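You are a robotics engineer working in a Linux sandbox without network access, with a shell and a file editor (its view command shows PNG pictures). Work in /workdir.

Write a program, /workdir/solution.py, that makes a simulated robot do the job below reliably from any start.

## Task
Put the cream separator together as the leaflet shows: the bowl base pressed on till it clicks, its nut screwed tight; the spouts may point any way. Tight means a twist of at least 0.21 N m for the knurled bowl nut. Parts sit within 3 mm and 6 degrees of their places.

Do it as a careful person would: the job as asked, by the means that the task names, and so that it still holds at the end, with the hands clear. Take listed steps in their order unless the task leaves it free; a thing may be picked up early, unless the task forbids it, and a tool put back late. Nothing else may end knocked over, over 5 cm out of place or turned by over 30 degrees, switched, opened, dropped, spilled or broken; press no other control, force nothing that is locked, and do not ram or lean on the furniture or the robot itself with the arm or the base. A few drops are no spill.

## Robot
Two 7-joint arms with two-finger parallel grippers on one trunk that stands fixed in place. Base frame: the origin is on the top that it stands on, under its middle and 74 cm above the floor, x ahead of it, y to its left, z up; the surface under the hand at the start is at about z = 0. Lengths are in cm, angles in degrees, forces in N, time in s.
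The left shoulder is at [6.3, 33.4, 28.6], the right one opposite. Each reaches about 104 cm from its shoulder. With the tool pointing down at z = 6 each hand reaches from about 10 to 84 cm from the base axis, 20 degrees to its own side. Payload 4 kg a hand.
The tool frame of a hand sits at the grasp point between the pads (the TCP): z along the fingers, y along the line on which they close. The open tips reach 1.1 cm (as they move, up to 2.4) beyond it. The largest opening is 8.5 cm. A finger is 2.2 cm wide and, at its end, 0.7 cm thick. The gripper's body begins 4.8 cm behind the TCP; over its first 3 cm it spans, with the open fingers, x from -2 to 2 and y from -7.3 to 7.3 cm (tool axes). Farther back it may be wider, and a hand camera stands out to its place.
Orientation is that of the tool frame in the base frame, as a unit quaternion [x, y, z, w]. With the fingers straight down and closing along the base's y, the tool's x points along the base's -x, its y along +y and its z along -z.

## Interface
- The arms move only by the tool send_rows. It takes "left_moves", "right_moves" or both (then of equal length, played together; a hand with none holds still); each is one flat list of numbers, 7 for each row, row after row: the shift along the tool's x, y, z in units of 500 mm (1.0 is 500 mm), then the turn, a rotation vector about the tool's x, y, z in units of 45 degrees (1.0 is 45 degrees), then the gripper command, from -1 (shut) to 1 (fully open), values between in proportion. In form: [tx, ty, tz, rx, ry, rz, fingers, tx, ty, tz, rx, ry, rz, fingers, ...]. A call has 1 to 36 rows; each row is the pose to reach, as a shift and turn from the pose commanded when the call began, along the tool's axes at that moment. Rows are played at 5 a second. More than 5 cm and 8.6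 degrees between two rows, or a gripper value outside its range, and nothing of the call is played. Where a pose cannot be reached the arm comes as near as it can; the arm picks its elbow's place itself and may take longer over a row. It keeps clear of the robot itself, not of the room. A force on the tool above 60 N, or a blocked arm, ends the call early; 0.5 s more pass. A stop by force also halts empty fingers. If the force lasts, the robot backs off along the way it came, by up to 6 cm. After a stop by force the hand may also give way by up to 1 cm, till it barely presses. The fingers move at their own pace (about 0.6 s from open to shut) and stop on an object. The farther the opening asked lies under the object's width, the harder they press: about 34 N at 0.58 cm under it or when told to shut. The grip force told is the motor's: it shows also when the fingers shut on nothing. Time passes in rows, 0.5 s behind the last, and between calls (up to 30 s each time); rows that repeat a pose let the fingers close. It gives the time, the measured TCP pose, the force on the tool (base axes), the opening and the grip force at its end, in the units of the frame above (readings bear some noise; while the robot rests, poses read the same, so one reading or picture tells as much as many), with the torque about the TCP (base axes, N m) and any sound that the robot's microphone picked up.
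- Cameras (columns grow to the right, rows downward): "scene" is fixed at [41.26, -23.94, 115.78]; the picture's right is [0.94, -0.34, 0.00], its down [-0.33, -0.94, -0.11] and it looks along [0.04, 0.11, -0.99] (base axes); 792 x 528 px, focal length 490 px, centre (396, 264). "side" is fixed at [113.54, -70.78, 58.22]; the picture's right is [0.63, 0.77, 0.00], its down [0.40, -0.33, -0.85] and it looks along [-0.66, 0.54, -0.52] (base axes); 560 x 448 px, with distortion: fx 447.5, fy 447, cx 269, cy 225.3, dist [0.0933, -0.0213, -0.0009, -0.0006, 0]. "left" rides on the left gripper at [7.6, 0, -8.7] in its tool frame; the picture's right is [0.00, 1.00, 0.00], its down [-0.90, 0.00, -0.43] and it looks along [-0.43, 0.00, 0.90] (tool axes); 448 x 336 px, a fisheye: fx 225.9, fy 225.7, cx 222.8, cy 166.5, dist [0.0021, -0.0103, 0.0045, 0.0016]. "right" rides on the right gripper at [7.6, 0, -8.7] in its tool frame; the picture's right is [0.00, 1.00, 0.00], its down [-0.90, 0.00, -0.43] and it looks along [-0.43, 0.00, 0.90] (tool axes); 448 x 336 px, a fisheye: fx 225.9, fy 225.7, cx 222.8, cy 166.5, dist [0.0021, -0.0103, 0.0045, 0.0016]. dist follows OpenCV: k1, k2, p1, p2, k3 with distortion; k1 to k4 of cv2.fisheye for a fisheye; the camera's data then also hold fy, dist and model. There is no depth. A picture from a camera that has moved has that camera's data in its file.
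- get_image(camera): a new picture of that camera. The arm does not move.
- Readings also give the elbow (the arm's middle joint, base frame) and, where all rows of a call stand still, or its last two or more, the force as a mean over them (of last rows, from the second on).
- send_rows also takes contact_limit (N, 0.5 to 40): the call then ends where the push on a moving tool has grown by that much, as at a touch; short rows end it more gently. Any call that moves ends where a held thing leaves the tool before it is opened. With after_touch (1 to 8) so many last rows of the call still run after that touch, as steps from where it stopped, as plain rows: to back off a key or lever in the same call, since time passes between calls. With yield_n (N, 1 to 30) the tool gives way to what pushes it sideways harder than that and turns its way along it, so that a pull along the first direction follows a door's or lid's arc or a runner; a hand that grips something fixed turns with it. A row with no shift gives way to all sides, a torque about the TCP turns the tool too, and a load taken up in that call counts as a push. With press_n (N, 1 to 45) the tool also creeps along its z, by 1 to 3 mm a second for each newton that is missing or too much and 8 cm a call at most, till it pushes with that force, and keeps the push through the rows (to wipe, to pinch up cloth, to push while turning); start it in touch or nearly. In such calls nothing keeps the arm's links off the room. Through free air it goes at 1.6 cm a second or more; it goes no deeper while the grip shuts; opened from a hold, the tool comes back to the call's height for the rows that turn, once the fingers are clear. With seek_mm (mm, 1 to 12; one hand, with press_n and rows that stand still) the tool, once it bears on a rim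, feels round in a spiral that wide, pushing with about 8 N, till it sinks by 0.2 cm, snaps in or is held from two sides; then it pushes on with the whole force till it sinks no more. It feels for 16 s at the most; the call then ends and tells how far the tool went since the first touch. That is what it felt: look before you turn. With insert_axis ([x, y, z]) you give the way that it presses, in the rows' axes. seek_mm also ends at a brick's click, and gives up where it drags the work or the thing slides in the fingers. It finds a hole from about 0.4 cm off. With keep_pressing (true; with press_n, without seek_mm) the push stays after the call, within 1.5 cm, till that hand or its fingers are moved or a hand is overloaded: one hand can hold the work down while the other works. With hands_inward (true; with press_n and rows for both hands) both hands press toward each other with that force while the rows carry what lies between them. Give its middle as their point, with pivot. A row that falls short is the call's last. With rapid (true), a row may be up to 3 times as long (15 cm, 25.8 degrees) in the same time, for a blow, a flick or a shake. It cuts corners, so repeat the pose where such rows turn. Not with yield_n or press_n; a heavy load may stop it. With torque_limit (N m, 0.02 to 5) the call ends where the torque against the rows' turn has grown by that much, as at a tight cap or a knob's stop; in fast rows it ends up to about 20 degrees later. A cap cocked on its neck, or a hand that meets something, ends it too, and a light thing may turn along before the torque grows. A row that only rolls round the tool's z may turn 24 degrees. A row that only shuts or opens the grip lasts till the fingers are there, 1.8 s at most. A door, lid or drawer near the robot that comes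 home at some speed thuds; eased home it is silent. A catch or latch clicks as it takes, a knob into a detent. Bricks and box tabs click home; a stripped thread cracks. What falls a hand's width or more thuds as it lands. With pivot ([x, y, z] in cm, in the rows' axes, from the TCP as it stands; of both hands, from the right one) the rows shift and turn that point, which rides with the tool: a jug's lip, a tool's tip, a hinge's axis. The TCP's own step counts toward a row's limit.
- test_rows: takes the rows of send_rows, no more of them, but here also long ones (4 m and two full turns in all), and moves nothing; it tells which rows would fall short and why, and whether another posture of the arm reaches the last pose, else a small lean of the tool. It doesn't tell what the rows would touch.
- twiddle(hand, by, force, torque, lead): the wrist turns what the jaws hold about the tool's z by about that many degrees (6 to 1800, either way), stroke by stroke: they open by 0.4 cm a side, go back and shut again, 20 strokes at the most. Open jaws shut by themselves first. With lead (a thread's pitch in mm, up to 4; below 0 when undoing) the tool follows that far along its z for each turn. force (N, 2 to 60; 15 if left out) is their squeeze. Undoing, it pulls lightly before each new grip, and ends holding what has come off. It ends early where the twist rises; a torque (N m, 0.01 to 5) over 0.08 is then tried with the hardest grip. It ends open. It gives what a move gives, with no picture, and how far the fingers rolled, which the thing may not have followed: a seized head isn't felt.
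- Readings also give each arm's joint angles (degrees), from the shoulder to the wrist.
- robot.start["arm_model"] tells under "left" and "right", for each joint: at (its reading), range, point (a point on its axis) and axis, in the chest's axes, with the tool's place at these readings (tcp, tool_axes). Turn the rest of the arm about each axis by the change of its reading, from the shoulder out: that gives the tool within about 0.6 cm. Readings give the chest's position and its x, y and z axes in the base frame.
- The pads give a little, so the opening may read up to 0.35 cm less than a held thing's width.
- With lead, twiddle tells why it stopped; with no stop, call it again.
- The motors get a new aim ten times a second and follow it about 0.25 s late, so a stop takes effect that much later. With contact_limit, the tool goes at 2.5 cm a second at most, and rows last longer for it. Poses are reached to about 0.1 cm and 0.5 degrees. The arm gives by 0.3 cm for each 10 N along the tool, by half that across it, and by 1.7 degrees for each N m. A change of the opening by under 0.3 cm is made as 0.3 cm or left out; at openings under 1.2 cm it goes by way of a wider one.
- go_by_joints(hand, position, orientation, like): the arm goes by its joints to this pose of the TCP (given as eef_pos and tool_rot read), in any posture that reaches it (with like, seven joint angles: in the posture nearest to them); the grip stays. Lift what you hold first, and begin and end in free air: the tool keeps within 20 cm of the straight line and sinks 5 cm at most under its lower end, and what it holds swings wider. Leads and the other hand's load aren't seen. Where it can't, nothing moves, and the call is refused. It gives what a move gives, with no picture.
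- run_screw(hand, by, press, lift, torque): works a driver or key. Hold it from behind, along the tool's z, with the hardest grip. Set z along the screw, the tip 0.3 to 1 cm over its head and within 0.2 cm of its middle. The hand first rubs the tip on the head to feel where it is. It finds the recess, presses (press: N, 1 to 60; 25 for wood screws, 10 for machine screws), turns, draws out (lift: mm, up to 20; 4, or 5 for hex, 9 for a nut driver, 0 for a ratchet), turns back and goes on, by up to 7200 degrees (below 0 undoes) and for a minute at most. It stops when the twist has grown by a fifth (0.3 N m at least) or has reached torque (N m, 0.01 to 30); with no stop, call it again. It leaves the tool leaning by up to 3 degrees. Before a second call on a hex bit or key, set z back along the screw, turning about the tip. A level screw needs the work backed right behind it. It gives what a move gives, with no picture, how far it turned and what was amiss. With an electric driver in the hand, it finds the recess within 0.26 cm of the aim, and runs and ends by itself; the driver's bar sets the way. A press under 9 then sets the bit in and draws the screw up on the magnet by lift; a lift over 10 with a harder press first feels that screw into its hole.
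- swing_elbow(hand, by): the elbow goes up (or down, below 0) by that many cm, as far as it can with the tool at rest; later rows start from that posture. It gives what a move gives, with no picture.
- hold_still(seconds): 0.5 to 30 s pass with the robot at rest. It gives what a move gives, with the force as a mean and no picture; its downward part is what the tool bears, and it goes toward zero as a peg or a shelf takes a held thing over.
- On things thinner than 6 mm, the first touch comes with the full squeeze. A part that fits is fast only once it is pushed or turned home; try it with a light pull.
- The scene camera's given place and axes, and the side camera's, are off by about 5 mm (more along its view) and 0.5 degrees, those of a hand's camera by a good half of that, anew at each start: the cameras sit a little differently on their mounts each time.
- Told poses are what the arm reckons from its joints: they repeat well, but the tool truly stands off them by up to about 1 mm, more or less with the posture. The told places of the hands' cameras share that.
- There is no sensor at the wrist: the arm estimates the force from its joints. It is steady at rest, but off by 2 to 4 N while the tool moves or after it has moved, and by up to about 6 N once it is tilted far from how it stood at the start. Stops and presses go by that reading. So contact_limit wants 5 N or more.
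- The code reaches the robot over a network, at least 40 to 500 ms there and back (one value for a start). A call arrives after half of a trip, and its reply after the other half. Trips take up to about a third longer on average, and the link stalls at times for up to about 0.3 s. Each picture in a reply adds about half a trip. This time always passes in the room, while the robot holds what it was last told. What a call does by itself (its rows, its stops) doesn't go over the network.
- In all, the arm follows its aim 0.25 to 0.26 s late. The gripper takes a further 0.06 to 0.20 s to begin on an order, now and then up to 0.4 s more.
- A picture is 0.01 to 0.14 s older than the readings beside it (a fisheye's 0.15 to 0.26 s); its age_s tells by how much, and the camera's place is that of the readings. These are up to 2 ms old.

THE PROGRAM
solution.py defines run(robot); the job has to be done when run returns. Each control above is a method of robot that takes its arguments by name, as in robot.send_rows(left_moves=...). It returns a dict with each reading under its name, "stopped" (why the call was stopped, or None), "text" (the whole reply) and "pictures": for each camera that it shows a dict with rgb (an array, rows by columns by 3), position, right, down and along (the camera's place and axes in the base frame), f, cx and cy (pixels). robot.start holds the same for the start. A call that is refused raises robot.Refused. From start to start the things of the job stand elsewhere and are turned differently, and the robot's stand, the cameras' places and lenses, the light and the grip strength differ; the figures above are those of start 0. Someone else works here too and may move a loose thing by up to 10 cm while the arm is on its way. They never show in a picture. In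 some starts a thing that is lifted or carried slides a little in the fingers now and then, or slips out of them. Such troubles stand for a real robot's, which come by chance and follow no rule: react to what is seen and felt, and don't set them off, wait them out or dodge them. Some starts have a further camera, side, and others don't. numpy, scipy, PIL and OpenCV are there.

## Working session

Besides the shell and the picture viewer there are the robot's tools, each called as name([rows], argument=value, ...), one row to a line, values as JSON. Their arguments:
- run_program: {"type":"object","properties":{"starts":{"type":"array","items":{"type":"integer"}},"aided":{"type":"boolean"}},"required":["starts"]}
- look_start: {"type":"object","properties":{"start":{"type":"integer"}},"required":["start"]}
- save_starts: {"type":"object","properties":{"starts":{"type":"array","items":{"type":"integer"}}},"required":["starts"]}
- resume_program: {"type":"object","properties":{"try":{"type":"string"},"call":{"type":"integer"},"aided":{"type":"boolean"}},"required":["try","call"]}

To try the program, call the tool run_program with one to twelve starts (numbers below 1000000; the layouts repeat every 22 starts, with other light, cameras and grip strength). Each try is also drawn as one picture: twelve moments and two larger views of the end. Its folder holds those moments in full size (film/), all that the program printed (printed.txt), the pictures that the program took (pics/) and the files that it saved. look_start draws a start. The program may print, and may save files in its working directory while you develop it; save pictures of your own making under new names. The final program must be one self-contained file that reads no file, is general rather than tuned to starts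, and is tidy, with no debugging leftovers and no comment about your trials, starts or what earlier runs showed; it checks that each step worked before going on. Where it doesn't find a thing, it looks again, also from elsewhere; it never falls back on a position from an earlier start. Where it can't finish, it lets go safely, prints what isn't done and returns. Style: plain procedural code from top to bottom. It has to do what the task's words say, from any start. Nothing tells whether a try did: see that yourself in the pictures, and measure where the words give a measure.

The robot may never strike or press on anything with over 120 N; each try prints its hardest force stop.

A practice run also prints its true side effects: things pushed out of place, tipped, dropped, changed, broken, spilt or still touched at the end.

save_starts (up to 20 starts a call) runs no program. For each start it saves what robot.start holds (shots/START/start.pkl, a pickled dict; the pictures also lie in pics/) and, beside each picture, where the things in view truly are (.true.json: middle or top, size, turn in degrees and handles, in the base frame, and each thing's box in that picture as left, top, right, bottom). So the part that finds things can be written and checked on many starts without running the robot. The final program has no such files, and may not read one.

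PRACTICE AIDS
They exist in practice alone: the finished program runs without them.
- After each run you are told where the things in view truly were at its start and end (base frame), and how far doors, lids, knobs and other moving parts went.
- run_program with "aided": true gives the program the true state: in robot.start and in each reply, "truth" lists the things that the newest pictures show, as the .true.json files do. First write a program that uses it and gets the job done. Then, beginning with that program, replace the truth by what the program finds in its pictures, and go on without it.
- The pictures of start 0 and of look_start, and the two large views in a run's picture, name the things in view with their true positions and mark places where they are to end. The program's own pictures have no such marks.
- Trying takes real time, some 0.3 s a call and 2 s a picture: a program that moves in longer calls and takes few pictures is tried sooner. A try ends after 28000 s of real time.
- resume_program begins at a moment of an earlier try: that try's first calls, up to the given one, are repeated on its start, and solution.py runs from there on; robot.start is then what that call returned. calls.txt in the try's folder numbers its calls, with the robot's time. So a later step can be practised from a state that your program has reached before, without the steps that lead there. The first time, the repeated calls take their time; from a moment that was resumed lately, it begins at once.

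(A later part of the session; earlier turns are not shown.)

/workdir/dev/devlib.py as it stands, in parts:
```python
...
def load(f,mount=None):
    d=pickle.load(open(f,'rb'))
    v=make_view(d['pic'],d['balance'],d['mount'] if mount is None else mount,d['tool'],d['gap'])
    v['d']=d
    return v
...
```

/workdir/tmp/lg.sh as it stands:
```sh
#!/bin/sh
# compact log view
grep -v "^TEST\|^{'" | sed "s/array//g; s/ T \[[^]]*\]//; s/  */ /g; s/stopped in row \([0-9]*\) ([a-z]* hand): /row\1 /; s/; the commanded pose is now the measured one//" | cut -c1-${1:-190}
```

```bash
cd /workdir; grep -v "^  #" runs/015_start6/log.txt | grep -v "^spot\|^plan disc\|true in tool bowl disc" | tmp/lg.sh 230 | cut -c1-400
```

```text
survey 18 [('skim spout', [49.6, -10.9], 0.73), ('cream spout', [45.8, 14.7], 0.69), ('float chamber', [23.0, -14.4], 0.69), ('disc', [49.1, -40.7], 0.69), ('disc', [49.1, -48.1], 0.68), ('float', [47.0, -31.2], 0.68), ('disc', [4
calibrated left 6 [ -0.25 -0.25 0.25 -0.66 0.35 -0.1 36.05 -25. ]
calibrated right 6 [ 0.24 0.18 -0.2 -0.06 0.06 -0.04 36.02 -25.06]
survey 18 [('skim spout', [49.7, -10.4], 0.74), ('float chamber', [23.0, -14.0], 0.72), ('hood', [29.4, -67.9], 0.74), ('cream spout', [45.8, 14.7], 0.67), ('float', [47.2, -30.8], 0.7), ('disc', [49.4, -63.2], 0.67), ('disc', [49
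== fit base 0
plan base right [ 2.72 -14. 0. ] 3.9
plan base right [ 2.73 -14. 0. ] 3.9
 true in tool bowl distributor [ 7.63 17.17 3.37] tilt 0 [30.2, -49.6, 3.0]
gripped base [ 22.36 -32.75 0. ] [ 22.36 -32.86 0. ] [0. 0. 1.] 0.92 gap 1.41
 true in tool tap plug [ 4.38 16.23 14.13] tilt 0 [41.7, -40.2, 5.1]
hold base (([1.54, 0.07, 8.01]), ([-0.24, -0. , -0.97])) shift [-0.06 -0.03 0.05] turn 0.2 match 0.93
down base 0 False (([ 36.04, -25.05, 6.64]), ([-0., -0., 1.])) rest 6.65
 SHORT right [ 36.42 -24.89 17.64 15.85 -13.91 0.11]
== fit distributor 0
plan distributor right [-33.72 0. 0. ] 5.9
plan distributor right [-33.8 0. 0. ] 5.9
 true in tool bowl distributor [-0.11 0.01 2.62] tilt 0 [30.2, -49.7, 3.0]
gripped distributor [ 30.3 -49.7 0. ] [ 30.23 -49.77 0. ] [0. 0. 1.] 0.73 gap 1.95
 true in tool bowl distributor [-0.17 0.08 2.62] tilt 0 [35.9, -25.1, 23.4]
hold distributor (([-0.05, 0.05, 5.62]), ([ 0., 0., -1.])) shift [-0. 0.06 -0.08] turn 0.3 match 0.72
down distributor 0 False (([ 36.05, -25.02, 7.71]), ([ 0., -0., 1.])) rest 7.7
seated distributor 1 [-0.03 -0.02 -0.07] tilt 0.1 match 0.66
== fit disc 0
gripped disc [ 49.34 -40.32 2.62] [ 49.27 -40.3 2.62] [0. 0. 1.] 0.84 gap 5.52
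hold disc (([-0.08, 0.01, 1.07]), ([-0., 0., -1.])) shift [-0. 0.06 -0.03] turn 0.4 match 0.88
down disc 0 False (([ 36.04, -25.08, 11.06]), ([0., 0., 1.])) rest 10.6
hold disc (([-0.08, 0.01, 1.07]), ([-0., 0., -1.])) shift [-0.14 0.02 -0.04] turn 5.3 match 0.79
down disc 1 False (([ 36.02, -25.05, 11.14]), ([-0., -0., 1.])) rest 10.6
down disc 1 True (([ 36.06, -25.11, 11.14]), ([-0.01, 0.01, 1. ])) rest 10.6
hold disc (([-0.24, 0.02, 1.03]), ([ 0.09, 0. , -1. ])) shift [-0.03 0.02 0.05] turn 0.2 match 0.79
down disc 2 False (([ 36.1 , -25.01, 11.16]), ([ 0.01, -0. , 1. ])) rest 10.6
down disc 2 True (([ 35.97, -25.17, 11.13]), ([ 0.01, -0. , 1. ])) rest 10.6
== fit disc 1
likeliest disc [(([ 49.3 , -40.35, 2.6 ]), ([0. , 0.01, 1. ]), 0.74), (([ 49.3 , -40.35, 2.6 ]), ([0. , 0.01, 1. ]), 0.74), (([ 49.3 , -40.35, 2.6 ]), ([0. , 0.01, 1. ]), 0.74)]
gripped disc [ 49.27 -40.3 2.62] [ 49.26 -40.33 2.62] [0. 0. 1.] 0.87 gap 5.48
hold disc (([-0. , 0.02, 1.13]), ([-0., -0., -1.])) shift [-0.06 0.06 0.06] turn 0.6 match 0.89
down disc 0 False (([ 36. , -25.04, 10.98]), ([0., 0., 1.])) rest 10.6
seated disc 1 [ 0.09 -0.05 0.24] tilt 0.1 match 0.78
== fit disc 0
gripped disc [ 41.75 -47.83 2.62] [ 41.7 -47.83 2.62] [0. 0. 1.] 0.88 gap 5.56
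hold disc (([-0.07, 0.04, 1.08]), ([ 0., 0., -1.])) shift [-0.07 -0. -0.01] turn 0.2 match 0.90
down disc 0 False (([ 36.04, -25.05, 11.03]), ([ 0., -0., 1.])) rest 10.6
hold disc (([-0.07, 0.04, 1.08]), ([ 0., 0., -1.])) shift [-0.2 0.05 -0.02] turn 6.0 match 0.79
down disc 1 False (([ 36.03, -25.08, 11.08]), ([ 0., -0., 1.])) rest 10.6
down disc 1 True (([ 36.12, -25.14, 11.09]), ([-0.01, 0.01, 1. ])) rest 10.6
hold disc (([-0.29, 0.09, 1.06]), ([ 0.1 , 0. , -0.99])) shift [-0. -0.02 -0.04] turn 0.1 match 0.81
down disc 2 False (([ 36.09, -25.07, 11.09]), ([-0., -0., 1.])) rest 10.6
down disc 2 True (([ 36.12, -25.22, 11.09]), ([-0. , 0.01, 1. ])) rest 10.6
== fit disc 1
likeliest disc [(([ 41.81, -47.82, 2.54]), ([0.02, 0. , 1. ]), 0.7), (([ 41.81, -47.82, 2.54]), ([0.02, 0. , 1. ]), 0.7), (([ 41.81, -47.82, 2.54]), ([0.02, 0. , 1. ]), 0.7)]
gripped disc [ 41.78 -47.8 2.62] [ 41.76 -47.81 2.62] [0. 0. 1.] 0.87 gap 5.56
hold disc (([-0.05, 0.02, 1.11]), ([ 0., 0., -1.])) shift [-0.04 0.04 -0.01] turn 0.4 match 0.88
down disc 0 False (([ 36.03, -25.1 , 10.99]), ([-0., 0., 1.])) rest 10.6
seated disc 1 [ 0.1 -0.07 0.14] tilt 0.5 match 0.80
== fit disc 0
gripped disc [ 49.35 -47.8 2.62] [ 49.34 -47.82 2.62] [0. 0. 1.] 0.83 gap 5.48
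hold disc (([-0.04, 0.03, 1.13]), ([ 0., -0., -1.])) shift [-0.08 0.04 0.01] turn 0.2 match 0.88
down disc 0 False (([ 36.09, -25.13, 11. ]), ([ 0., -0., 1.])) rest 10.6
hold disc (([-0.04, 0.03, 1.13]), ([ 0., -0., -1.])) shift [-0.2 0.01 -0.03] turn 5.7 match 0.74
down disc 1 False (([ 36.06, -25.07, 11.05]), ([0., 0., 1.])) rest 10.6
down disc 1 True (([ 35.69, -25.12, 11. ]), ([-0., 0., 1.])) rest 10.6
seated disc 1 [0.06 0.01 0.13] tilt 1.1 match 0.82
== fit disc 0
gripped disc [ 41.79 -55.32 2.62] [ 41.74 -55.33 2.62] [0. 0. 1.] 0.88 gap 5.44
hold disc (([-0.07, 0.03, 1.11]), ([-0., -0., -1.])) shift [-0.09 0.05 0.02] turn 0.7 match 0.89
down disc 0 False (([ 36.07, -25.08, 11.03]), ([-0., 0., 1.])) rest 10.6
hold disc (([-0.07, 0.03, 1.11]), ([-0., -0., -1.])) shift [-0.23 -0.01 -0.02] turn 5.9 match 0.79
down disc 1 False (([ 36. , -25.05, 11.06]), ([-0., -0., 1.])) rest 10.6
down disc 1 True (([ 36.08, -25.13, 11.05]), ([-0.01, 0.01, 1. ])) rest 10.6
hold disc (([-0.31, 0.03, 1.09]), ([ 0.1 , -0. , -0.99])) shift [-0. 0.03 -0.07] turn 0.4 match 0.82
down disc 2 False (([ 36.02, -25.05, 11.04]), ([-0., -0., 1.])) rest 10.6
down disc 2 True (([ 36.04, -25.11, 11.04]), ([-0., 0., 1.])) rest 10.6
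== fit disc 1
likeliest disc [(([ 41.8 , -55.39, 2.53]), ([-0.01, -0. , 1. ]), 0.76), (([ 41.8 , -55.39, 2.53]), ([-0.01, -0. , 1. ]), 0.76), (([ 41.8 , -55.39, 2.53]), ([-0.01, -0. , 1. ]), 0.76)]
gripped disc [ 41.78 -55.38 2.62] [ 41.7 -55.35 2.62] [0. 0. 1.] 0.86 gap 5.44
hold disc (([-0.11, -0. , 1.09]), ([ 0., 0., -1.])) shift [-0.1 0.03 0.03] turn 0.7 match 0.86
down disc 0 False (([ 36.04, -25.08, 11.03]), ([0., 0., 1.])) rest 10.6
hold disc (([-0.11, -0. , 1.09]), ([ 0., 0., -1.])) shift [-0.18 0.06 -0.02] turn 4.8 match 0.77
down disc 1 False (([ 36.09, -25.09, 11.08]), ([-0., 0., 1.])) rest 10.6
down disc 1 True (([ 36.12, -25.18, 11.08]), ([-0. , 0.01, 1. ])) rest 10.6
hold disc (([-0.3 , 0.05, 1.07]), ([ 0.09, 0. , -1. ])) shift [-0.01 -0.01 -0.03] turn 0.7 match 0.80
down disc 2 False (([ 36.03, -25.16, 11.06]), ([ 0., -0., 1.])) rest 10.6
down disc 2 True (([ 36.08, -25.21, 11.07]), ([-0.01, 0.01, 1. ])) rest 10.6
== fit disc 2
likeliest disc [(([ 41.72, -55.42, 2.48]), ([-0., 0., 1.]), 0.73), (([ 41.72, -55.42, 2.48]), ([-0., 0., 1.]), 0.73), (([ 41.72, -55.42, 2.48]), ([-0., 0., 1.]), 0.73)]
gripped disc [ 41.71 -55.4 2.62] [ 41.67 -55.36 2.62] [0. 0. 1.] 0.87 gap 5.44
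hold disc (([-0.06, 0.02, 1.08]), ([-0., -0., -1.])) shift [-0.07 0.05 -0.01] turn 0.4 match 0.88
down disc 0 False (([ 36.06, -25.06, 11.03]), ([-0., 0., 1.])) rest 10.6
hold disc (([-0.06, 0.02, 1.08]), ([-0., -0., -1.])) shift [-0.19 0.04 -0.06] turn 5.0 match 0.81
down disc 1 False (([ 36.03, -25.04, 11.12]), ([-0., 0., 1.])) rest 10.6
down disc 1 True (([ 36.08, -25.12, 11.13]), ([-0.01, 0.01, 1. ])) rest 10.6
hold disc (([-0.26, 0.06, 1.02]), ([ 0.08, 0. , -1. ])) shift [ 0.12 -0.02 -0.06] turn 3.3 match 0.81
down disc 2 False (([ 36.1 , -25.12, 11.18]), ([-0., 0., 1.])) rest 10.6
down disc 2 True (([ 36.1 , -25.17, 11.17]), ([-0.01, 0. , 1. ])) rest 10.6
== fit disc 3
likeliest disc [(([ 41.79, -55.41, 2.52]), ([-0., 0., 1.]), 0.74), (([ 41.79, -55.41, 2.52]), ([-0., 0., 1.]), 0.73), (([ 41.79, -55.41, 2.52]), ([-0., 0., 1.]), 0.73)]
gripped disc [ 41.76 -55.41 2.62] [ 41.74 -55.36 2.62] [0. 0. 1.] 0.89 gap 5.4
hold disc (([-0.1 , 0.01, 1.11]), ([-0., -0., -1.])) shift [-0.06 0.08 -0. ] turn 0.2 match 0.88
down disc 0 False (([ 36.07, -25.06, 11.01]), ([-0.01, 0. , 1. ])) rest 10.6
hold disc (([-0.1 , 0.01, 1.11]), ([-0., -0., -1.])) shift [-0.17 0.04 -0.06] turn 6.1 match 0.80
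down disc 1 False (([ 36.04, -25.06, 11.09]), ([0., 0., 1.])) rest 10.6
down disc 1 True (([ 36.11, -25.17, 11.11]), ([-0.01, 0.01, 1. ])) rest 10.6
hold disc (([-0.29, 0.05, 1.04]), ([ 0.11, -0. , -0.99])) shift [-0.02 0.03 0.02] turn 0.2 match 0.79
down disc 2 False (([ 36.05, -25.1 , 11.11]), ([0., 0., 1.])) rest 10.6
down disc 2 True (([ 36.03, -25.12, 11.1 ]), ([-0.01, 0.01, 1. ])) rest 10.6
== fit disc 4
likeliest disc [(([ 41.78, -55.44, 2.5 ]), ([-0.01, 0.01, 1. ]), 0.75), (([ 41.78, -55.44, 2.5 ]), ([-0.01, 0.01, 1. ]), 0.75), (([ 41.78, -55.44, 2.5 ]), ([-0.01, 0.01, 1. ]), 0.75)]
gripped disc [ 41.79 -55.37 2.62] [ 41.75 -55.4 2.62] [0. 0. 1.] 0.87 gap 5.44
hold disc (([-0.09, 0.08, 1.13]), ([-0., -0., -1.])) shift [-0.05 0.01 -0. ] turn 0.3 match 0.90
down disc 0 False (([ 36.08, -25.05, 11. ]), ([0., 0., 1.])) rest 10.6
hold disc (([-0.09, 0.08, 1.13]), ([-0., -0., -1.])) shift [-0.07 0.04 -0.08] turn 0.5 match 0.80
down disc 1 False (([ 36.05, -25.08, 11.01]), ([0., 0., 1.])) rest 10.6
down disc 1 True (([ 36.13, -25.16, 10.99]), ([-0.01, 0.01, 1. ])) rest 10.6
seated disc 1 [ 0.06 -0.07 -0.02] tilt 0.9 match 0.80
== fit disc 0
gripped disc [ 49.35 -55.28 2.62] [ 49.35 -55.28 2.62] [0. 0. 1.] 0.81 gap 5.48
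hold disc (([0.01, 0.05, 1.14]), ([ 0., -0., -1.])) shift [-0.03 0.04 0.01] turn 0.5 match 0.90
down disc 0 False (([ 36. , -25.06, 10.98]), ([-0., 0., 1.])) rest 10.799999999999999
seated disc 1 [ 0. -0.1 -0.14] tilt 0.8 match 0.73
== fit disc 0
gripped disc [ 41.74 -62.82 2.62] [ 41.72 -62.8 2.62] [0. 0. 1.] 0.84 gap 5.52
hold disc (([-0.05, 0.01, 1.05]), ([-0., -0., -1.])) shift [-0.01 0.07 0. ] turn 0.4 match 0.89
down disc 0 False (([ 35.98, -25.05, 11.3 ]), ([-0., 0., 1.])) rest 11.299999999999999
seated disc 1 [ 0.02 -0.04 -0.02] tilt 0.4 match 0.73
== fit disc 0
gripped disc [ 49.35 -62.78 2.62] [ 49.29 -62.81 2.62] [0. 0. 1.] 0.8 gap 5.61
hold disc (([-0.04, 0.06, 1.04]), ([-0., -0., -1.])) shift [-0.01 0.03 0.01] turn 0.3 match 0.91
down disc 0 False (([ 35.98, -25.09, 11.75]), ([-0., -0., 1.])) rest 11.799999999999999
seated disc 1 [ 0.01 -0.05 -0.03] tilt 0.4 match 0.71
== fit necked disc 0
plan necked disc right [-59.19 0. 0. ] 5.8
plan necked disc right [-59.28 0. 0. ] 5.8
 true in tool necked disc [-0.15 0.04 2.63] tilt 0 [32.4, -59.2, 1.7]
gripped necked disc [ 32.52 -59.22 0. ] [ 32.45 -59.26 0. ] [0. 0. 1.] 0.7 gap 2.69
 true in tool necked disc [-0.08 -0.01 2.62] tilt 0 [36.0, -25.0, 20.8]
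hold necked disc (([-0.07, 0.02, 4.33]), ([-0., 0., -1.])) shift [ 0.32 0.06 -0.44] turn 7.7 match 0.76
down necked disc 0 False (([ 36.12, -25.05, 11.86]), ([-0., 0., 1.])) rest 11.35
 true in tool necked disc [-0.14 -0.02 2.61] tilt 6 [35.9, -25.0, 13.1]
hold necked disc (([-0.11, 0.08, 3.87]), ([ 0.13, 0. , -0.99])) shift [-0.1 -0.01 0.23] turn 1.2 match 0.67
down necked disc 1 False (([ 36.14, -25.04, 11.83]), ([-0., 0., 1.])) rest 11.35
down necked disc 1 True (([ 36.32, -25.1 , 11.77]), ([-0.01, -0.01, 1. ])) rest 11.35
 true in tool necked disc [-0.23 -0.01 2.6 ] tilt 1 [36.0, -25.1, 13.0]
hold necked disc (([-0.11, 0.08, 3.87]), ([ 0.13, 0. , -0.99])) shift [-0.29 -0.02 0.46] turn 1.1 match 0.65
seated necked disc 1 [ 0.05 -0.09 -0.17] tilt 0.9 match 0.66
== fit hood 0
plan hood right [-56.01 0. 0. ] 5.9
plan hood right [-55.97 0. 0. ] 5.9
 true in tool bowl hood [-0.07 0.03 4.63] tilt 0 [29.3, -67.9, 3.9]
gripped hood [ 29.39 -67.93 0. ] [ 29.32 -67.99 0. ] [0. 0. 1.] 0.86 gap 3.53
 true in tool bowl hood [-0.07 0.14 4.59] tilt 0 [36.0, -25.1, 23.1]
hold hood (([0.02, 0.05, 8.53]), ([-0., 0., -1.])) shift [-0.09 0.11 -0.06] turn 0.7 match 0.86
down hood 0 False (([ 36.05, -25.09, 7.7 ]), ([0., 0., 1.])) rest 7.7
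seated hood 1 [ 0.01 0.09 -0.12] tilt 1.9 match 0.76
== fit nut 0
plan nut right [6.93 0. 0. ] 5.9
plan nut right [7.11 0. 0. ] 5.9
 true in tool milk float [-9.06 2.16 1.51] tilt 0 [47.1, -30.6, 1.2]
gripped nut [ 55.81 -27.34 0. ] [ 55.81 -27.44 0. ] [0. 0. 1.] 0.84 gap 2.75
 true in tool necked disc [0. 0.01 8.28] tilt 1 [36.0, -25.1, 13.0]
hold nut (([-0.03, 0.06, 2.68]), ([-0. , 0.01, -1. ])) shift [-0.02 0.01 -0.01] turn 2.6 match 0.71
down nut 0 False (([ 36.03, -25.05, 16.68]), ([0., 0., 1.])) rest 16.7
tighten the twist at the wrist rose to the torque asked for 1.129999999999999
== fit skim spout 0
plan skim spout right [27.95 0. 1. ] 5.8
plan skim spout right [28.06 0. 1. ] 5.8
 true in tool skim milk spout [-2.08 7.74 4.08] tilt 0 [48.9, -13.4, 3.7]
gripped skim spout [ 49.69 -10.34 0. ] [ 49.7 -10.41 0. ] [0. 0. 1.] 0.75 gap 0.48
 true in tool skim milk spout [-2.09 7.66 4.06] tilt 0 [33.8, -27.1, 23.5]
hold skim spout (([0.03, 5.48, 7.78]), ([ 0., 0., -1.])) shift [ 0.05 -0.13 -0.07] turn 0.4 match 0.75
down skim spout 0 False (([ 36. , -25.02, 5.57]), ([0., 0., 1.])) rest 5.62
seated skim spout 1 [0.07 0.09 0.06] tilt 0.4 match 0.85
== fit cream spout 0
plan cream spout right [50.61 0. 1. ] 5.9
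plan cream spout right [48.92 0. 1. ] 5.9
 true in tool cream spout [-2.16 7.67 2.17] tilt 0 [47.9, 11.0, 2.4]
gripped cream spout [47.66 14.07 0. ] [47.7 14.05 0. ] [0. 0. 1.] 0.77 gap 0.48
 true in tool cream spout [-2.12 7.54 2.19] tilt 0 [34.1, -27.3, 22.7]
hold cream spout (([0. , 5.52, 4.58]), ([-0., -0., -1.])) shift [ 0.04 -0.08 -0.1 ] turn 0.4 match 0.73
down cream spout 0 False (([ 36.09, -25.06, 12.37]), ([-0., 0., 1.])) rest 12.42
seated cream spout 1 [0.11 0.06 0.01] tilt 0.1 match 0.84
== fit float chamber 0
plan float chamber right [49.32 0. 1. ] 5.8
plan float chamber right [49.39 0. 1. ] 5.8
 true in tool float chamber [0.02 5.33 1.87] tilt 0 [22.9, -14.0, 1.7]
gripped float chamber [ 22.89 -14.02 0. ] [ 22.96 -14.1 0. ] [0. 0. 1.] 0.82 gap 0.48
 true in tool float chamber [0.05 5.29 1.92] tilt 0 [36.1, -24.9, 22.1]
hold float chamber (([-0.02, 5.45, 3.57]), ([ 0., -0., -1.])) shift [ 0.02 -0.07 -0.03] turn 0.2 match 0.84
down float chamber 0 False (([ 36.04, -25.06, 16.61]), ([-0., 0., 1.])) rest 16.62
seated float chamber 1 [ 0.03 -0. -0.01] tilt 0.4 match 0.87
== fit float 0
plan float right [3.84 0. 0. ] 5.9
plan float right [3.99 0. 0. ] 5.9
 true in tool milk float [-0.07 0. 2.74] tilt 0 [47.1, -30.7, 1.2]
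gripped float [ 47.17 -30.66 0. ] [ 47.21 -30.76 0. ] [0. 0. 1.] 0.73 gap 1.36
 true in tool milk float [-0.02 0.05 2.73] tilt 0 [35.9, -25.0, 23.2]
hold float (([0.04, 0.08, 3.94]), ([ 0., 0., -1.])) shift [-0.14 0.04 0.24] turn 0.8 match 0.70
down float 0 False (([ 36.04, -25.04, 17.49]), ([0., 0., 1.])) rest 17.5
seated float 1 [-0.01 -0. -0.05] tilt 0.7 match 0.76
== fit tank 0
plan tank right [61.61 0. 0. ] 5.9
plan tank right [61.84 0. 0. ] 5.9
 true in tool milk tank [ 0.03 0.04 -0.12] tilt 0 [30.6, 12.0, 3.6]
gripped tank [30.57 11.95 0. ] [30.51 12. 0. ] [0. 0. 1.] 0.52 gap 2.29
 true in tool milk tank [ 0.16 0.02 -0.14] tilt 0 [36.2, -25.1, 28.2]
hold tank (([-0.01, -0.06, 3.48]), ([-0., 0., -1.])) shift [ 0.06 -0.1 0.18] turn 2.1 match 0.63
down tank 0 False (([ 36.09, -25.07, 19.39]), ([ 0., -0., 1.])) rest 19.42
seated tank 1 [ 0.02 0.04 -0.28] tilt 0.9 match 0.60
== fit tap plug 0
plan tap plug right [-10.87 0. 0. ] 5.9
plan tap plug right [-10.78 0. 0. ] 5.9
 true in tool tap plug [-0.11 0.04 3.89] tilt 0 [41.7, -40.3, 5.1]
gripped tap plug [ 41.74 -40.28 1.4 ] [ 41.78 -40.33 1.4 ] [0. 0. 1.] 0.71 gap 2.16
 true in tool tap plug [-0.13 0.03 3.9 ] tilt 0 [35.9, -25.0, 33.3]
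hold tap plug (([-0.03, 0.05, 7.59]), ([ 0., 0., -1.])) shift [-0.1 0.01 0.1 ] turn 0.2 match 0.77
down tap plug 0 False (([ 36.05, -25.03, 20.4 ]), ([0., 0., 1.])) rest 20.4
seated tap plug 1 [-0.03 -0.03 -0.25] tilt 0.5 match 0.68
END tap plug 18 cpu 86
```

```bash
cd /workdir; awk '/== fit base 0/,/== fit distributor 0/' runs/015_start6/log.txt | tmp/lg.sh 330; echo; awk '1;/== fit base 0/{exit}' runs/015_start6/log.txt | tmp/lg.sh 200 | cut -c1-170; tail -5 runs/015_start6/calls.txt | cut -c1-300
```

```text
== fit base 0
plan base right [ 2.72 -14. 0. ] 3.9
 #42 t=128.9 r [ 24.99 -32.61 17.14 2.79 -14.02 0.11] F [0.8, 0.4, 0.7] gap 2.75 0.0 J [-47 14 -56 129 11 58 -14] 
spot base [ 22.35 -32.76 0. ] [(([ 22.36, -32.76, 0. ]), 0.84)]
plan base right [ 2.73 -14. 0. ] 3.9
 #44 t=131.2 r [ 24.04 -32.62 13.38 2.79 -14.02 0.11] F [-0.5, 1.3, -0.4] gap 2.75 0.1 J [-41 19 -52 134 17 49 -21] 
spot base [ 22.36 -32.76 0. ] [(([ 22.36, -32.75, 0. ]), 0.83)]
 #46 t=132.7 r [ 24.05 -32.63 13.38 2.79 -13.91 0.11] F [-0.5, 1.3, -0.4] gap 2.75 0.2 J [-41 19 -52 134 17 49 -21] 
 #47 t=135.5 r [ 23.06 -32.69 9.4 2.79 -14.02 0.11] F [0.2, 0.1, 0.4] gap 2.75 0.1 J [-35 25 -46 139 25 40 -30] 
 #48 t=137.9 r [ 22.77 -32.78 8.15 2.79 -13.91 0.11] F [1.0, 0.0, 0.4] gap 2.75 0.0 J [-32 27 -44 141 28 37 -32] 
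 #49 t=139.7 r [ 22.79 -32.78 8.14 2.79 -13.91 0.11] F [1.2, 0.2, 0.4] gap 1.41 39.4 J [-32 27 -44 141 28 37 -33] 
 true in tool bowl distributor [ 7.63 17.17 3.37] tilt 0 [30.2, -49.6, 3.0]
gripped base [ 22.36 -32.75 0. ] [ 22.36 -32.86 0. ] [0. 0. 1.] 0.92 gap 1.41
 #51 t=141.7 r [ 22.8 -32.74 10.66 2.79 -13.91 0.11] F [0.5, 1.6, -3.3] gap 1.41 39.9 J [-38 23 -49 139 22 42 -26] 
 #52 t=144.1 r [ 36.46 -24.86 19.91 15.77 -13.78 0.17] F [0.2, 0.8, -1.9] gap 1.41 40.4 J [-23 28 -54 106 20 72 -23] 
 true in tool tap plug [ 4.38 16.23 14.13] tilt 0 [41.7, -40.2, 5.1]
hold base (([1.54, 0.07, 8.01]), ([-0.24, -0. , -0.97])) shift [-0.06 -0.03 0.05] turn 0.2 match 0.93
 #54 t=147.1 r [ 36.39 -24.87 16.13 15.79 -13.88 0.3 ] F [0.3, 0.6, -2.8] gap 1.41 39.6 J [-21 32 -52 110 23 66 -26] 
 #55 t=148.1 r [ 36.43 -24.87 15.65 15.79 -13.77 0.29] F [0.9, 0.3, -2.2] gap 1.41 40.1 J [-21 32 -52 110 24 65 -26] 
 #56 t=151.1 r [ 36.42 -24.92 14.78 15.77 -13.78 0.17] F [-0.2, 0.4, -1.9] gap 1.41 40.1 J [-20 33 -51 111 24 64 -27] ['row9 touch']
 #57 t=152.6 r [ 36.43 -24.91 14.78 15.79 -13.77 0.29] F [0.2, 0.3, -2.2] gap 1.41 39.8 J [-20 33 -51 111 24 64 -27] ['row2 touch']
down base 0 False (([ 36.04, -25.05, 6.64]), ([-0., -0., 1.])) rest 6.65
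 #58 t=156.3 r [ 36.45 -24.84 14.64 15.84 -14.18 -0.23] F [-4.2, -0.4, 26.0] gap 1.41 40.1 J [-19 34 -50 110 25 64 -27] ['heard: snap']
 #59 t=158.1 r [ 36.43 -24.85 14.64 15.97 -14.16 -0.1 ] F [-0.1, 0.7, 0.1] gap 2.79 0.1 J [-19 34 -50 110 25 64 -27] 
 #60 t=159.3 r [ 36.5 -24.89 16.54 15.97 -14.05 -0.12] F [-0.3, 0.2, 0.7] gap 2.79 0.1 J [-20 32 -51 109 23 67 -25] 
 SHORT right [ 36.42 -24.89 17.64 15.85 -13.91 0.11]
 #61 t=160.8 r [ 36.44 -24.86 20.15 16.01 -14. 0.23] F [0.4, -0.4, 0.3] gap 2.79 0.1 J [-22 28 -53 106 19 72 -22] 
== fit distributor 0

 #1 t=5.0 l [ 43.07 39.69 38.26 -26.93 0.11 0.03] F [-0.9, -0.7, -0.4] gap 8.53 0.0 J [19 9 36 84 -5 88 43] 
 #2 t=7.4 l [45.46 57.71 38.93 31.91 -0.19 0.17] F [-0.7, -0.8, -0.3] gap 8.53 0.2 J [ -3 25 51 66 -19 97 17] 
 #3 t=12.4 r [ 45.21 -57.93 39.03 -32.27 -0.22 -0.06] F [1.1, 1.1, 0.3] gap 8.53 0.0 J [-17 22 26 66 -9 95 8] 
survey 18 [('skim spout', [49.6, -10.9], 0.73), ('cream spout', [45.8, 14.7], 0.69), ('float chamber', [23.0, -14.4], 0.69), ('disc', [49.1, -40.7], 0.69), ('disc', [49.1
 #5 t=40.1 l [ 33.59 -20.62 25.03 -63.34 0.06 -0.1 ] F [-0.5, 0.7, -0.6] gap 8.53 0.0 J [67 44 10 52 -7 84 4] 
 #7 t=44.9 l [ 40.58 -22.96 17.04 -152.93 0.14 0.08] F [-0.7, 0.3, 0.0] gap 8.53 0.1 J [56 56 -6 43 5 82 93] 
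 #9 t=47.2 l [ 36.14 -25.27 12.98 -163.09 -0.13 -0.1 ] F [0.0, 1.0, -1.1] gap 8.53 0.1 J [60 57 -8 47 7 76 97] 
 #11 t=51.5 l [ 36.07 -25.27 11.99 -63.09 -0.12 0.2 ] F [-0.2, -0.2, -0.7] gap 8.53 0.1 J [ 67 57 12 49 -10 75 5] 
 #13 t=55.7 l [ 36.13 -25.22 12.96 36.83 0.14 0.07] F [0.1, 0.1, -0.3] gap 8.53 0.0 J [ 74 58 33 49 -28 79 -86] 
 #15 t=57.8 l [ 31.71 -27.52 16.96 26.96 0.11 -0.03] F [0.1, 0.3, -1.1] gap 8.53 0.1 J [ 77 57 31 44 -26 84 -83] 
calibrated left 6 [ -0.25 -0.25 0.25 -0.66 0.35 -0.1 36.05 -25. ]
 #17 t=64.8 l [45.47 57.68 38.97 31.8 -0.11 0.03] F [-0.3, 0.0, -1.2] gap 8.53 0.0 J [ 0 27 59 66 -23 98 20] 
 #18 t=68.8 r [ 31.18 -26.37 24.98 15.98 0.11 -0.02] F [0.0, 1.1, 0.8] gap 8.53 0.2 J [ 12 -2 -2 120 0 62 2] 
 #20 t=73.2 r [ 34.67 -19.94 16.98 -73.74 -0.07 0.09] F [0.0, 0.1, 0.1] gap 8.53 0.1 J [ 19 12 -6 122 2 46 -100] 
 #22 t=75.3 r [ 36.11 -24.75 13.04 -83.68 -0.15 0.17] F [0.1, 2.3, 0.3] gap 8.53 0.1 J [ 14 17 -1 126 0 37 -99] 
 #24 t=79.7 r [ 36.15 -24.72 12. 16.32 -0.15 -0.21] F [0.8, 1.5, 1.2] gap 8.53 0.1 J [ -3 20 -23 126 14 36 -13] 
 #26 t=83.8 r [ 36.22 -24.7 13.02 116.4 -0.1 -0.06] F [-0.3, 0.5, -0.3] gap 8.53 0.1 J [-24 26 -52 124 30 43 69] 
 #28 t=85.9 r [ 37.52 -29.48 17.03 106.51 -0.09 -0.07] F [0.7, 0.0, 0.0] gap 8.53 0.0 J [-36 20 -54 120 22 50 76] 
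calibrated right 6 [ 0.24 0.18 -0.2 -0.06 0.06 -0.04 36.02 -25.06]
 #30 t=91.3 r [ 28.32 -44.16 32.01 -25.65 0.25 -0.06] F [0.0, 0.8, 0.4] gap 8.53 0.0 J [-54 -8 -23 111 -3 76 6] 
 #32 t=93.8 r [ 42.21 -43.08 31.93 -25.65 -0.06 -0.25] F [-0.3, 0.8, 0.3] gap 8.53 0.1 J [-41 12 -32 93 6 77 -17] 
 #34 t=96.0 r [ 36.14 -55.63 31.97 -25.65 0.03 -0.11] F [1.2, 0.7, -0.3] gap 8.53 0.0 J [-59 12 -27 93 5 77 6] 
 #36 t=100.2 r [26.72 -9.53 32.11 49.65 -0.01 0.26] F [-0.5, 0.1, 0.3] gap 8.53 0.1 J [-20 9 -77 101 9 77 -9] 
 #38 t=102.5 r [29.16 4.14 32.09 49.54 -0.05 -0.1 ] F [-0.4, 0.8, 0.2] gap 8.53 0.1 J [ 20 30 -63 81 26 85 -32] 
 #40 t=104.7 r [39.74 -4.94 32.04 49.39 -0. 0. ] F [0.4, -0.3, -0.1] gap 8.53 0.0 J [ 1 30 -64 81 27 85 -15] 
survey 18 [('skim spout', [49.7, -10.4], 0.74), ('float chamber', [23.0, -14.0], 0.72), ('hood', [29.4, -67.9], 0.74), ('cream spout', [45.8, 14.7], 0.67), ('float', [47.
== fit base 0
723 1524.5 s send_rows
724 1525.7 s send_rows
725 1526.0 s get_image
726 1529.9 s send_rows
727 1530.2 s get_image
```

```bash
cd /workdir; for r in runs/012* runs/013* runs/014*; do echo $r; grep -h "^hold\|true in tool" $r/log.txt | tmp/lg.sh 170 | awk '{print}' | grep -B2 "^hold" | grep -v "^--" | head -0; grep -h "^hold" $r/log.txt | tmp/lg.sh 170 | head -3; done 2>&1 | head -40; ls runs/013_start1 | head -30; python3 - <<'E'
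import pickle
d=pickle.load(open(sorted(__import__('glob').glob('/workdir/runs/013_start1/v*right*'))[12],'rb')); print(d.keys())
E
```

```text
runs/012_start0
grep: runs/012_start0/log.txt: No such file or directory
grep: runs/012_start0/log.txt: No such file or directory
runs/012_start2
grep: runs/012_start2/log.txt: No such file or directory
grep: runs/012_start2/log.txt: No such file or directory
runs/012_start4
grep: runs/012_start4/log.txt: No such file or directory
grep: runs/012_start4/log.txt: No such file or directory
runs/013_start1
hold base (([-0.07, 0.03, 7.93]), ([ 0., 0., -1.])) (([-0.1 , 0.03, 7.96]), ([ 0. , 0.01, -1. ])) 0.908246233687466
hold base (([-0.07, 0.03, 7.93]), ([ 0., 0., -1.])) (([-1.26, 0.02, 6.88]), ([ 0.17, 0. , -0.99])) 0.6083993195643018
hold hood (([-0.08, -0.02, 8.55]), ([ 0. , 0.01, -1. ])) (([-0.18, -0.02, 8.49]), ([ 0.01, 0.01, -1. ])) 0.8540746827058177
runs/013_start11
hold base (([ 0.02, -0.03, 7.92]), ([-0., 0., -1.])) (([-0.01, -0.03, 7.95]), ([ 0.01, -0. , -1. ])) 0.8815757339007335
hold base (([ 0.02, -0.03, 7.92]), ([-0., 0., -1.])) (([-0.2 , -0.08, 6.9 ]), ([ 0.01, 0.01, -1. ])) 0.8918390299904415
hold hood (([0. , 0.06, 8.54]), ([-0., -0., -1.])) (([-0.05, 0.01, 8.48]), ([ 0. , -0.01, -1. ])) 0.8490973188441673
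runs/013_start12
hold base (([ 0.01, -0.05, 7.9 ]), ([-0., 0., -1.])) (([ 0.01, -0.01, 7.9 ]), ([-0., -0., -1.])) 0.8827962677690584
hold base (([ 0.01, -0.05, 7.9 ]), ([-0., 0., -1.])) (([-1. , -0.14, 6.89]), ([ 0.27, 0.02, -0.96])) 0.6308153664042824
hold hood (([-0. , -0.06, 8.58]), ([ 0., 0., -1.])) (([ 0.05, -0.06, 8.52]), ([ 0., 0., -1.])) 0.8721147822280764
runs/013_start15
hold base (([0.04, 0.01, 7.89]), ([-0., -0., -1.])) (([0.01, 0.08, 7.96]), ([-0. , -0.01, -1. ])) 0.8835334918832866
hold base (([0.04, 0.01, 7.89]), ([-0., -0., -1.])) (([-0.11, 0. , 6.66]), ([-0.06, 0. , -1. ])) 0.7669176399876921
hold hood (([-0.06, -0.01, 8.55]), ([ 0., 0., -1.])) (([-0.14, 0.03, 9.27]), ([ 0.02, -0. , -1. ])) 0.8787891969625036
runs/013_start2
hold base (([1.52, 0.08, 7.29]), ([-0.34, 0. , -0.94])) (([1.51, 0.09, 7.25]), ([-0.34, -0. , -0.94])) 0.9163608971761066
hold base (([1.52, 0.08, 7.29]), ([-0.34, 0. , -0.94])) (([1.37, 0.09, 6.37]), ([-0.37, -0.01, -0.93])) 0.6741013259937071
hold hood (([-0.05, 0.08, 8.5 ]), ([ 0., -0., -1.])) (([-0.16, 0.09, 8.42]), ([ 0.01, 0. , -1. ])) 0.8797963423583377
runs/013_start5
hold base (([-0.07, 0. , 7.93]), ([-0., 0., -1.])) (([-0.09, 0.06, 8.01]), ([-0.01, 0. , -1. ])) 0.8550058639940854
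hold base (([-0.07, 0. , 7.93]), ([-0., 0., -1.])) (([-0.32, 0.01, 6.47]), ([-0.01, 0.01, -1. ])) 0.8630970195164911
hold hood (([ 0.05, -0.04, 8.48]), ([-0., 0., -1.])) (([0.08, 0.06, 8.42]), ([ 0. , 0.01, -1. ])) 0.8605293216200197
runs/014_start10
runs/014_start13
runs/014_start21
runs/014_start25
runs/014_start4
runs/014_start6
runs/014_start7
calls.txt
film
film.png
job038.pkl
job058.pkl
job079.pkl
job104.pkl
job126.pkl
job146.pkl
job177.pkl
job197.pkl
job216.pkl
job238.pkl
log.txt
pics
printed.txt
solution.py
v005_scene_.pkl
v007_left_cal.pkl
v009_left_cal.pkl
v011_left_cal.pkl
v013_left_cal.pkl
v015_left_cal.pkl
v017_left_cal.pkl
v019_left_survey.pkl
v021_left_survey.pkl
v024_right_cal.pkl
v026_right_cal.pkl
v028_right_cal.pkl
v030_right_cal.pkl
dict_keys(['pic', 'tool', 'gap', 'balance', 'mount', 'truth', 'stack', 'loose', 'centre', 'hold'])
```

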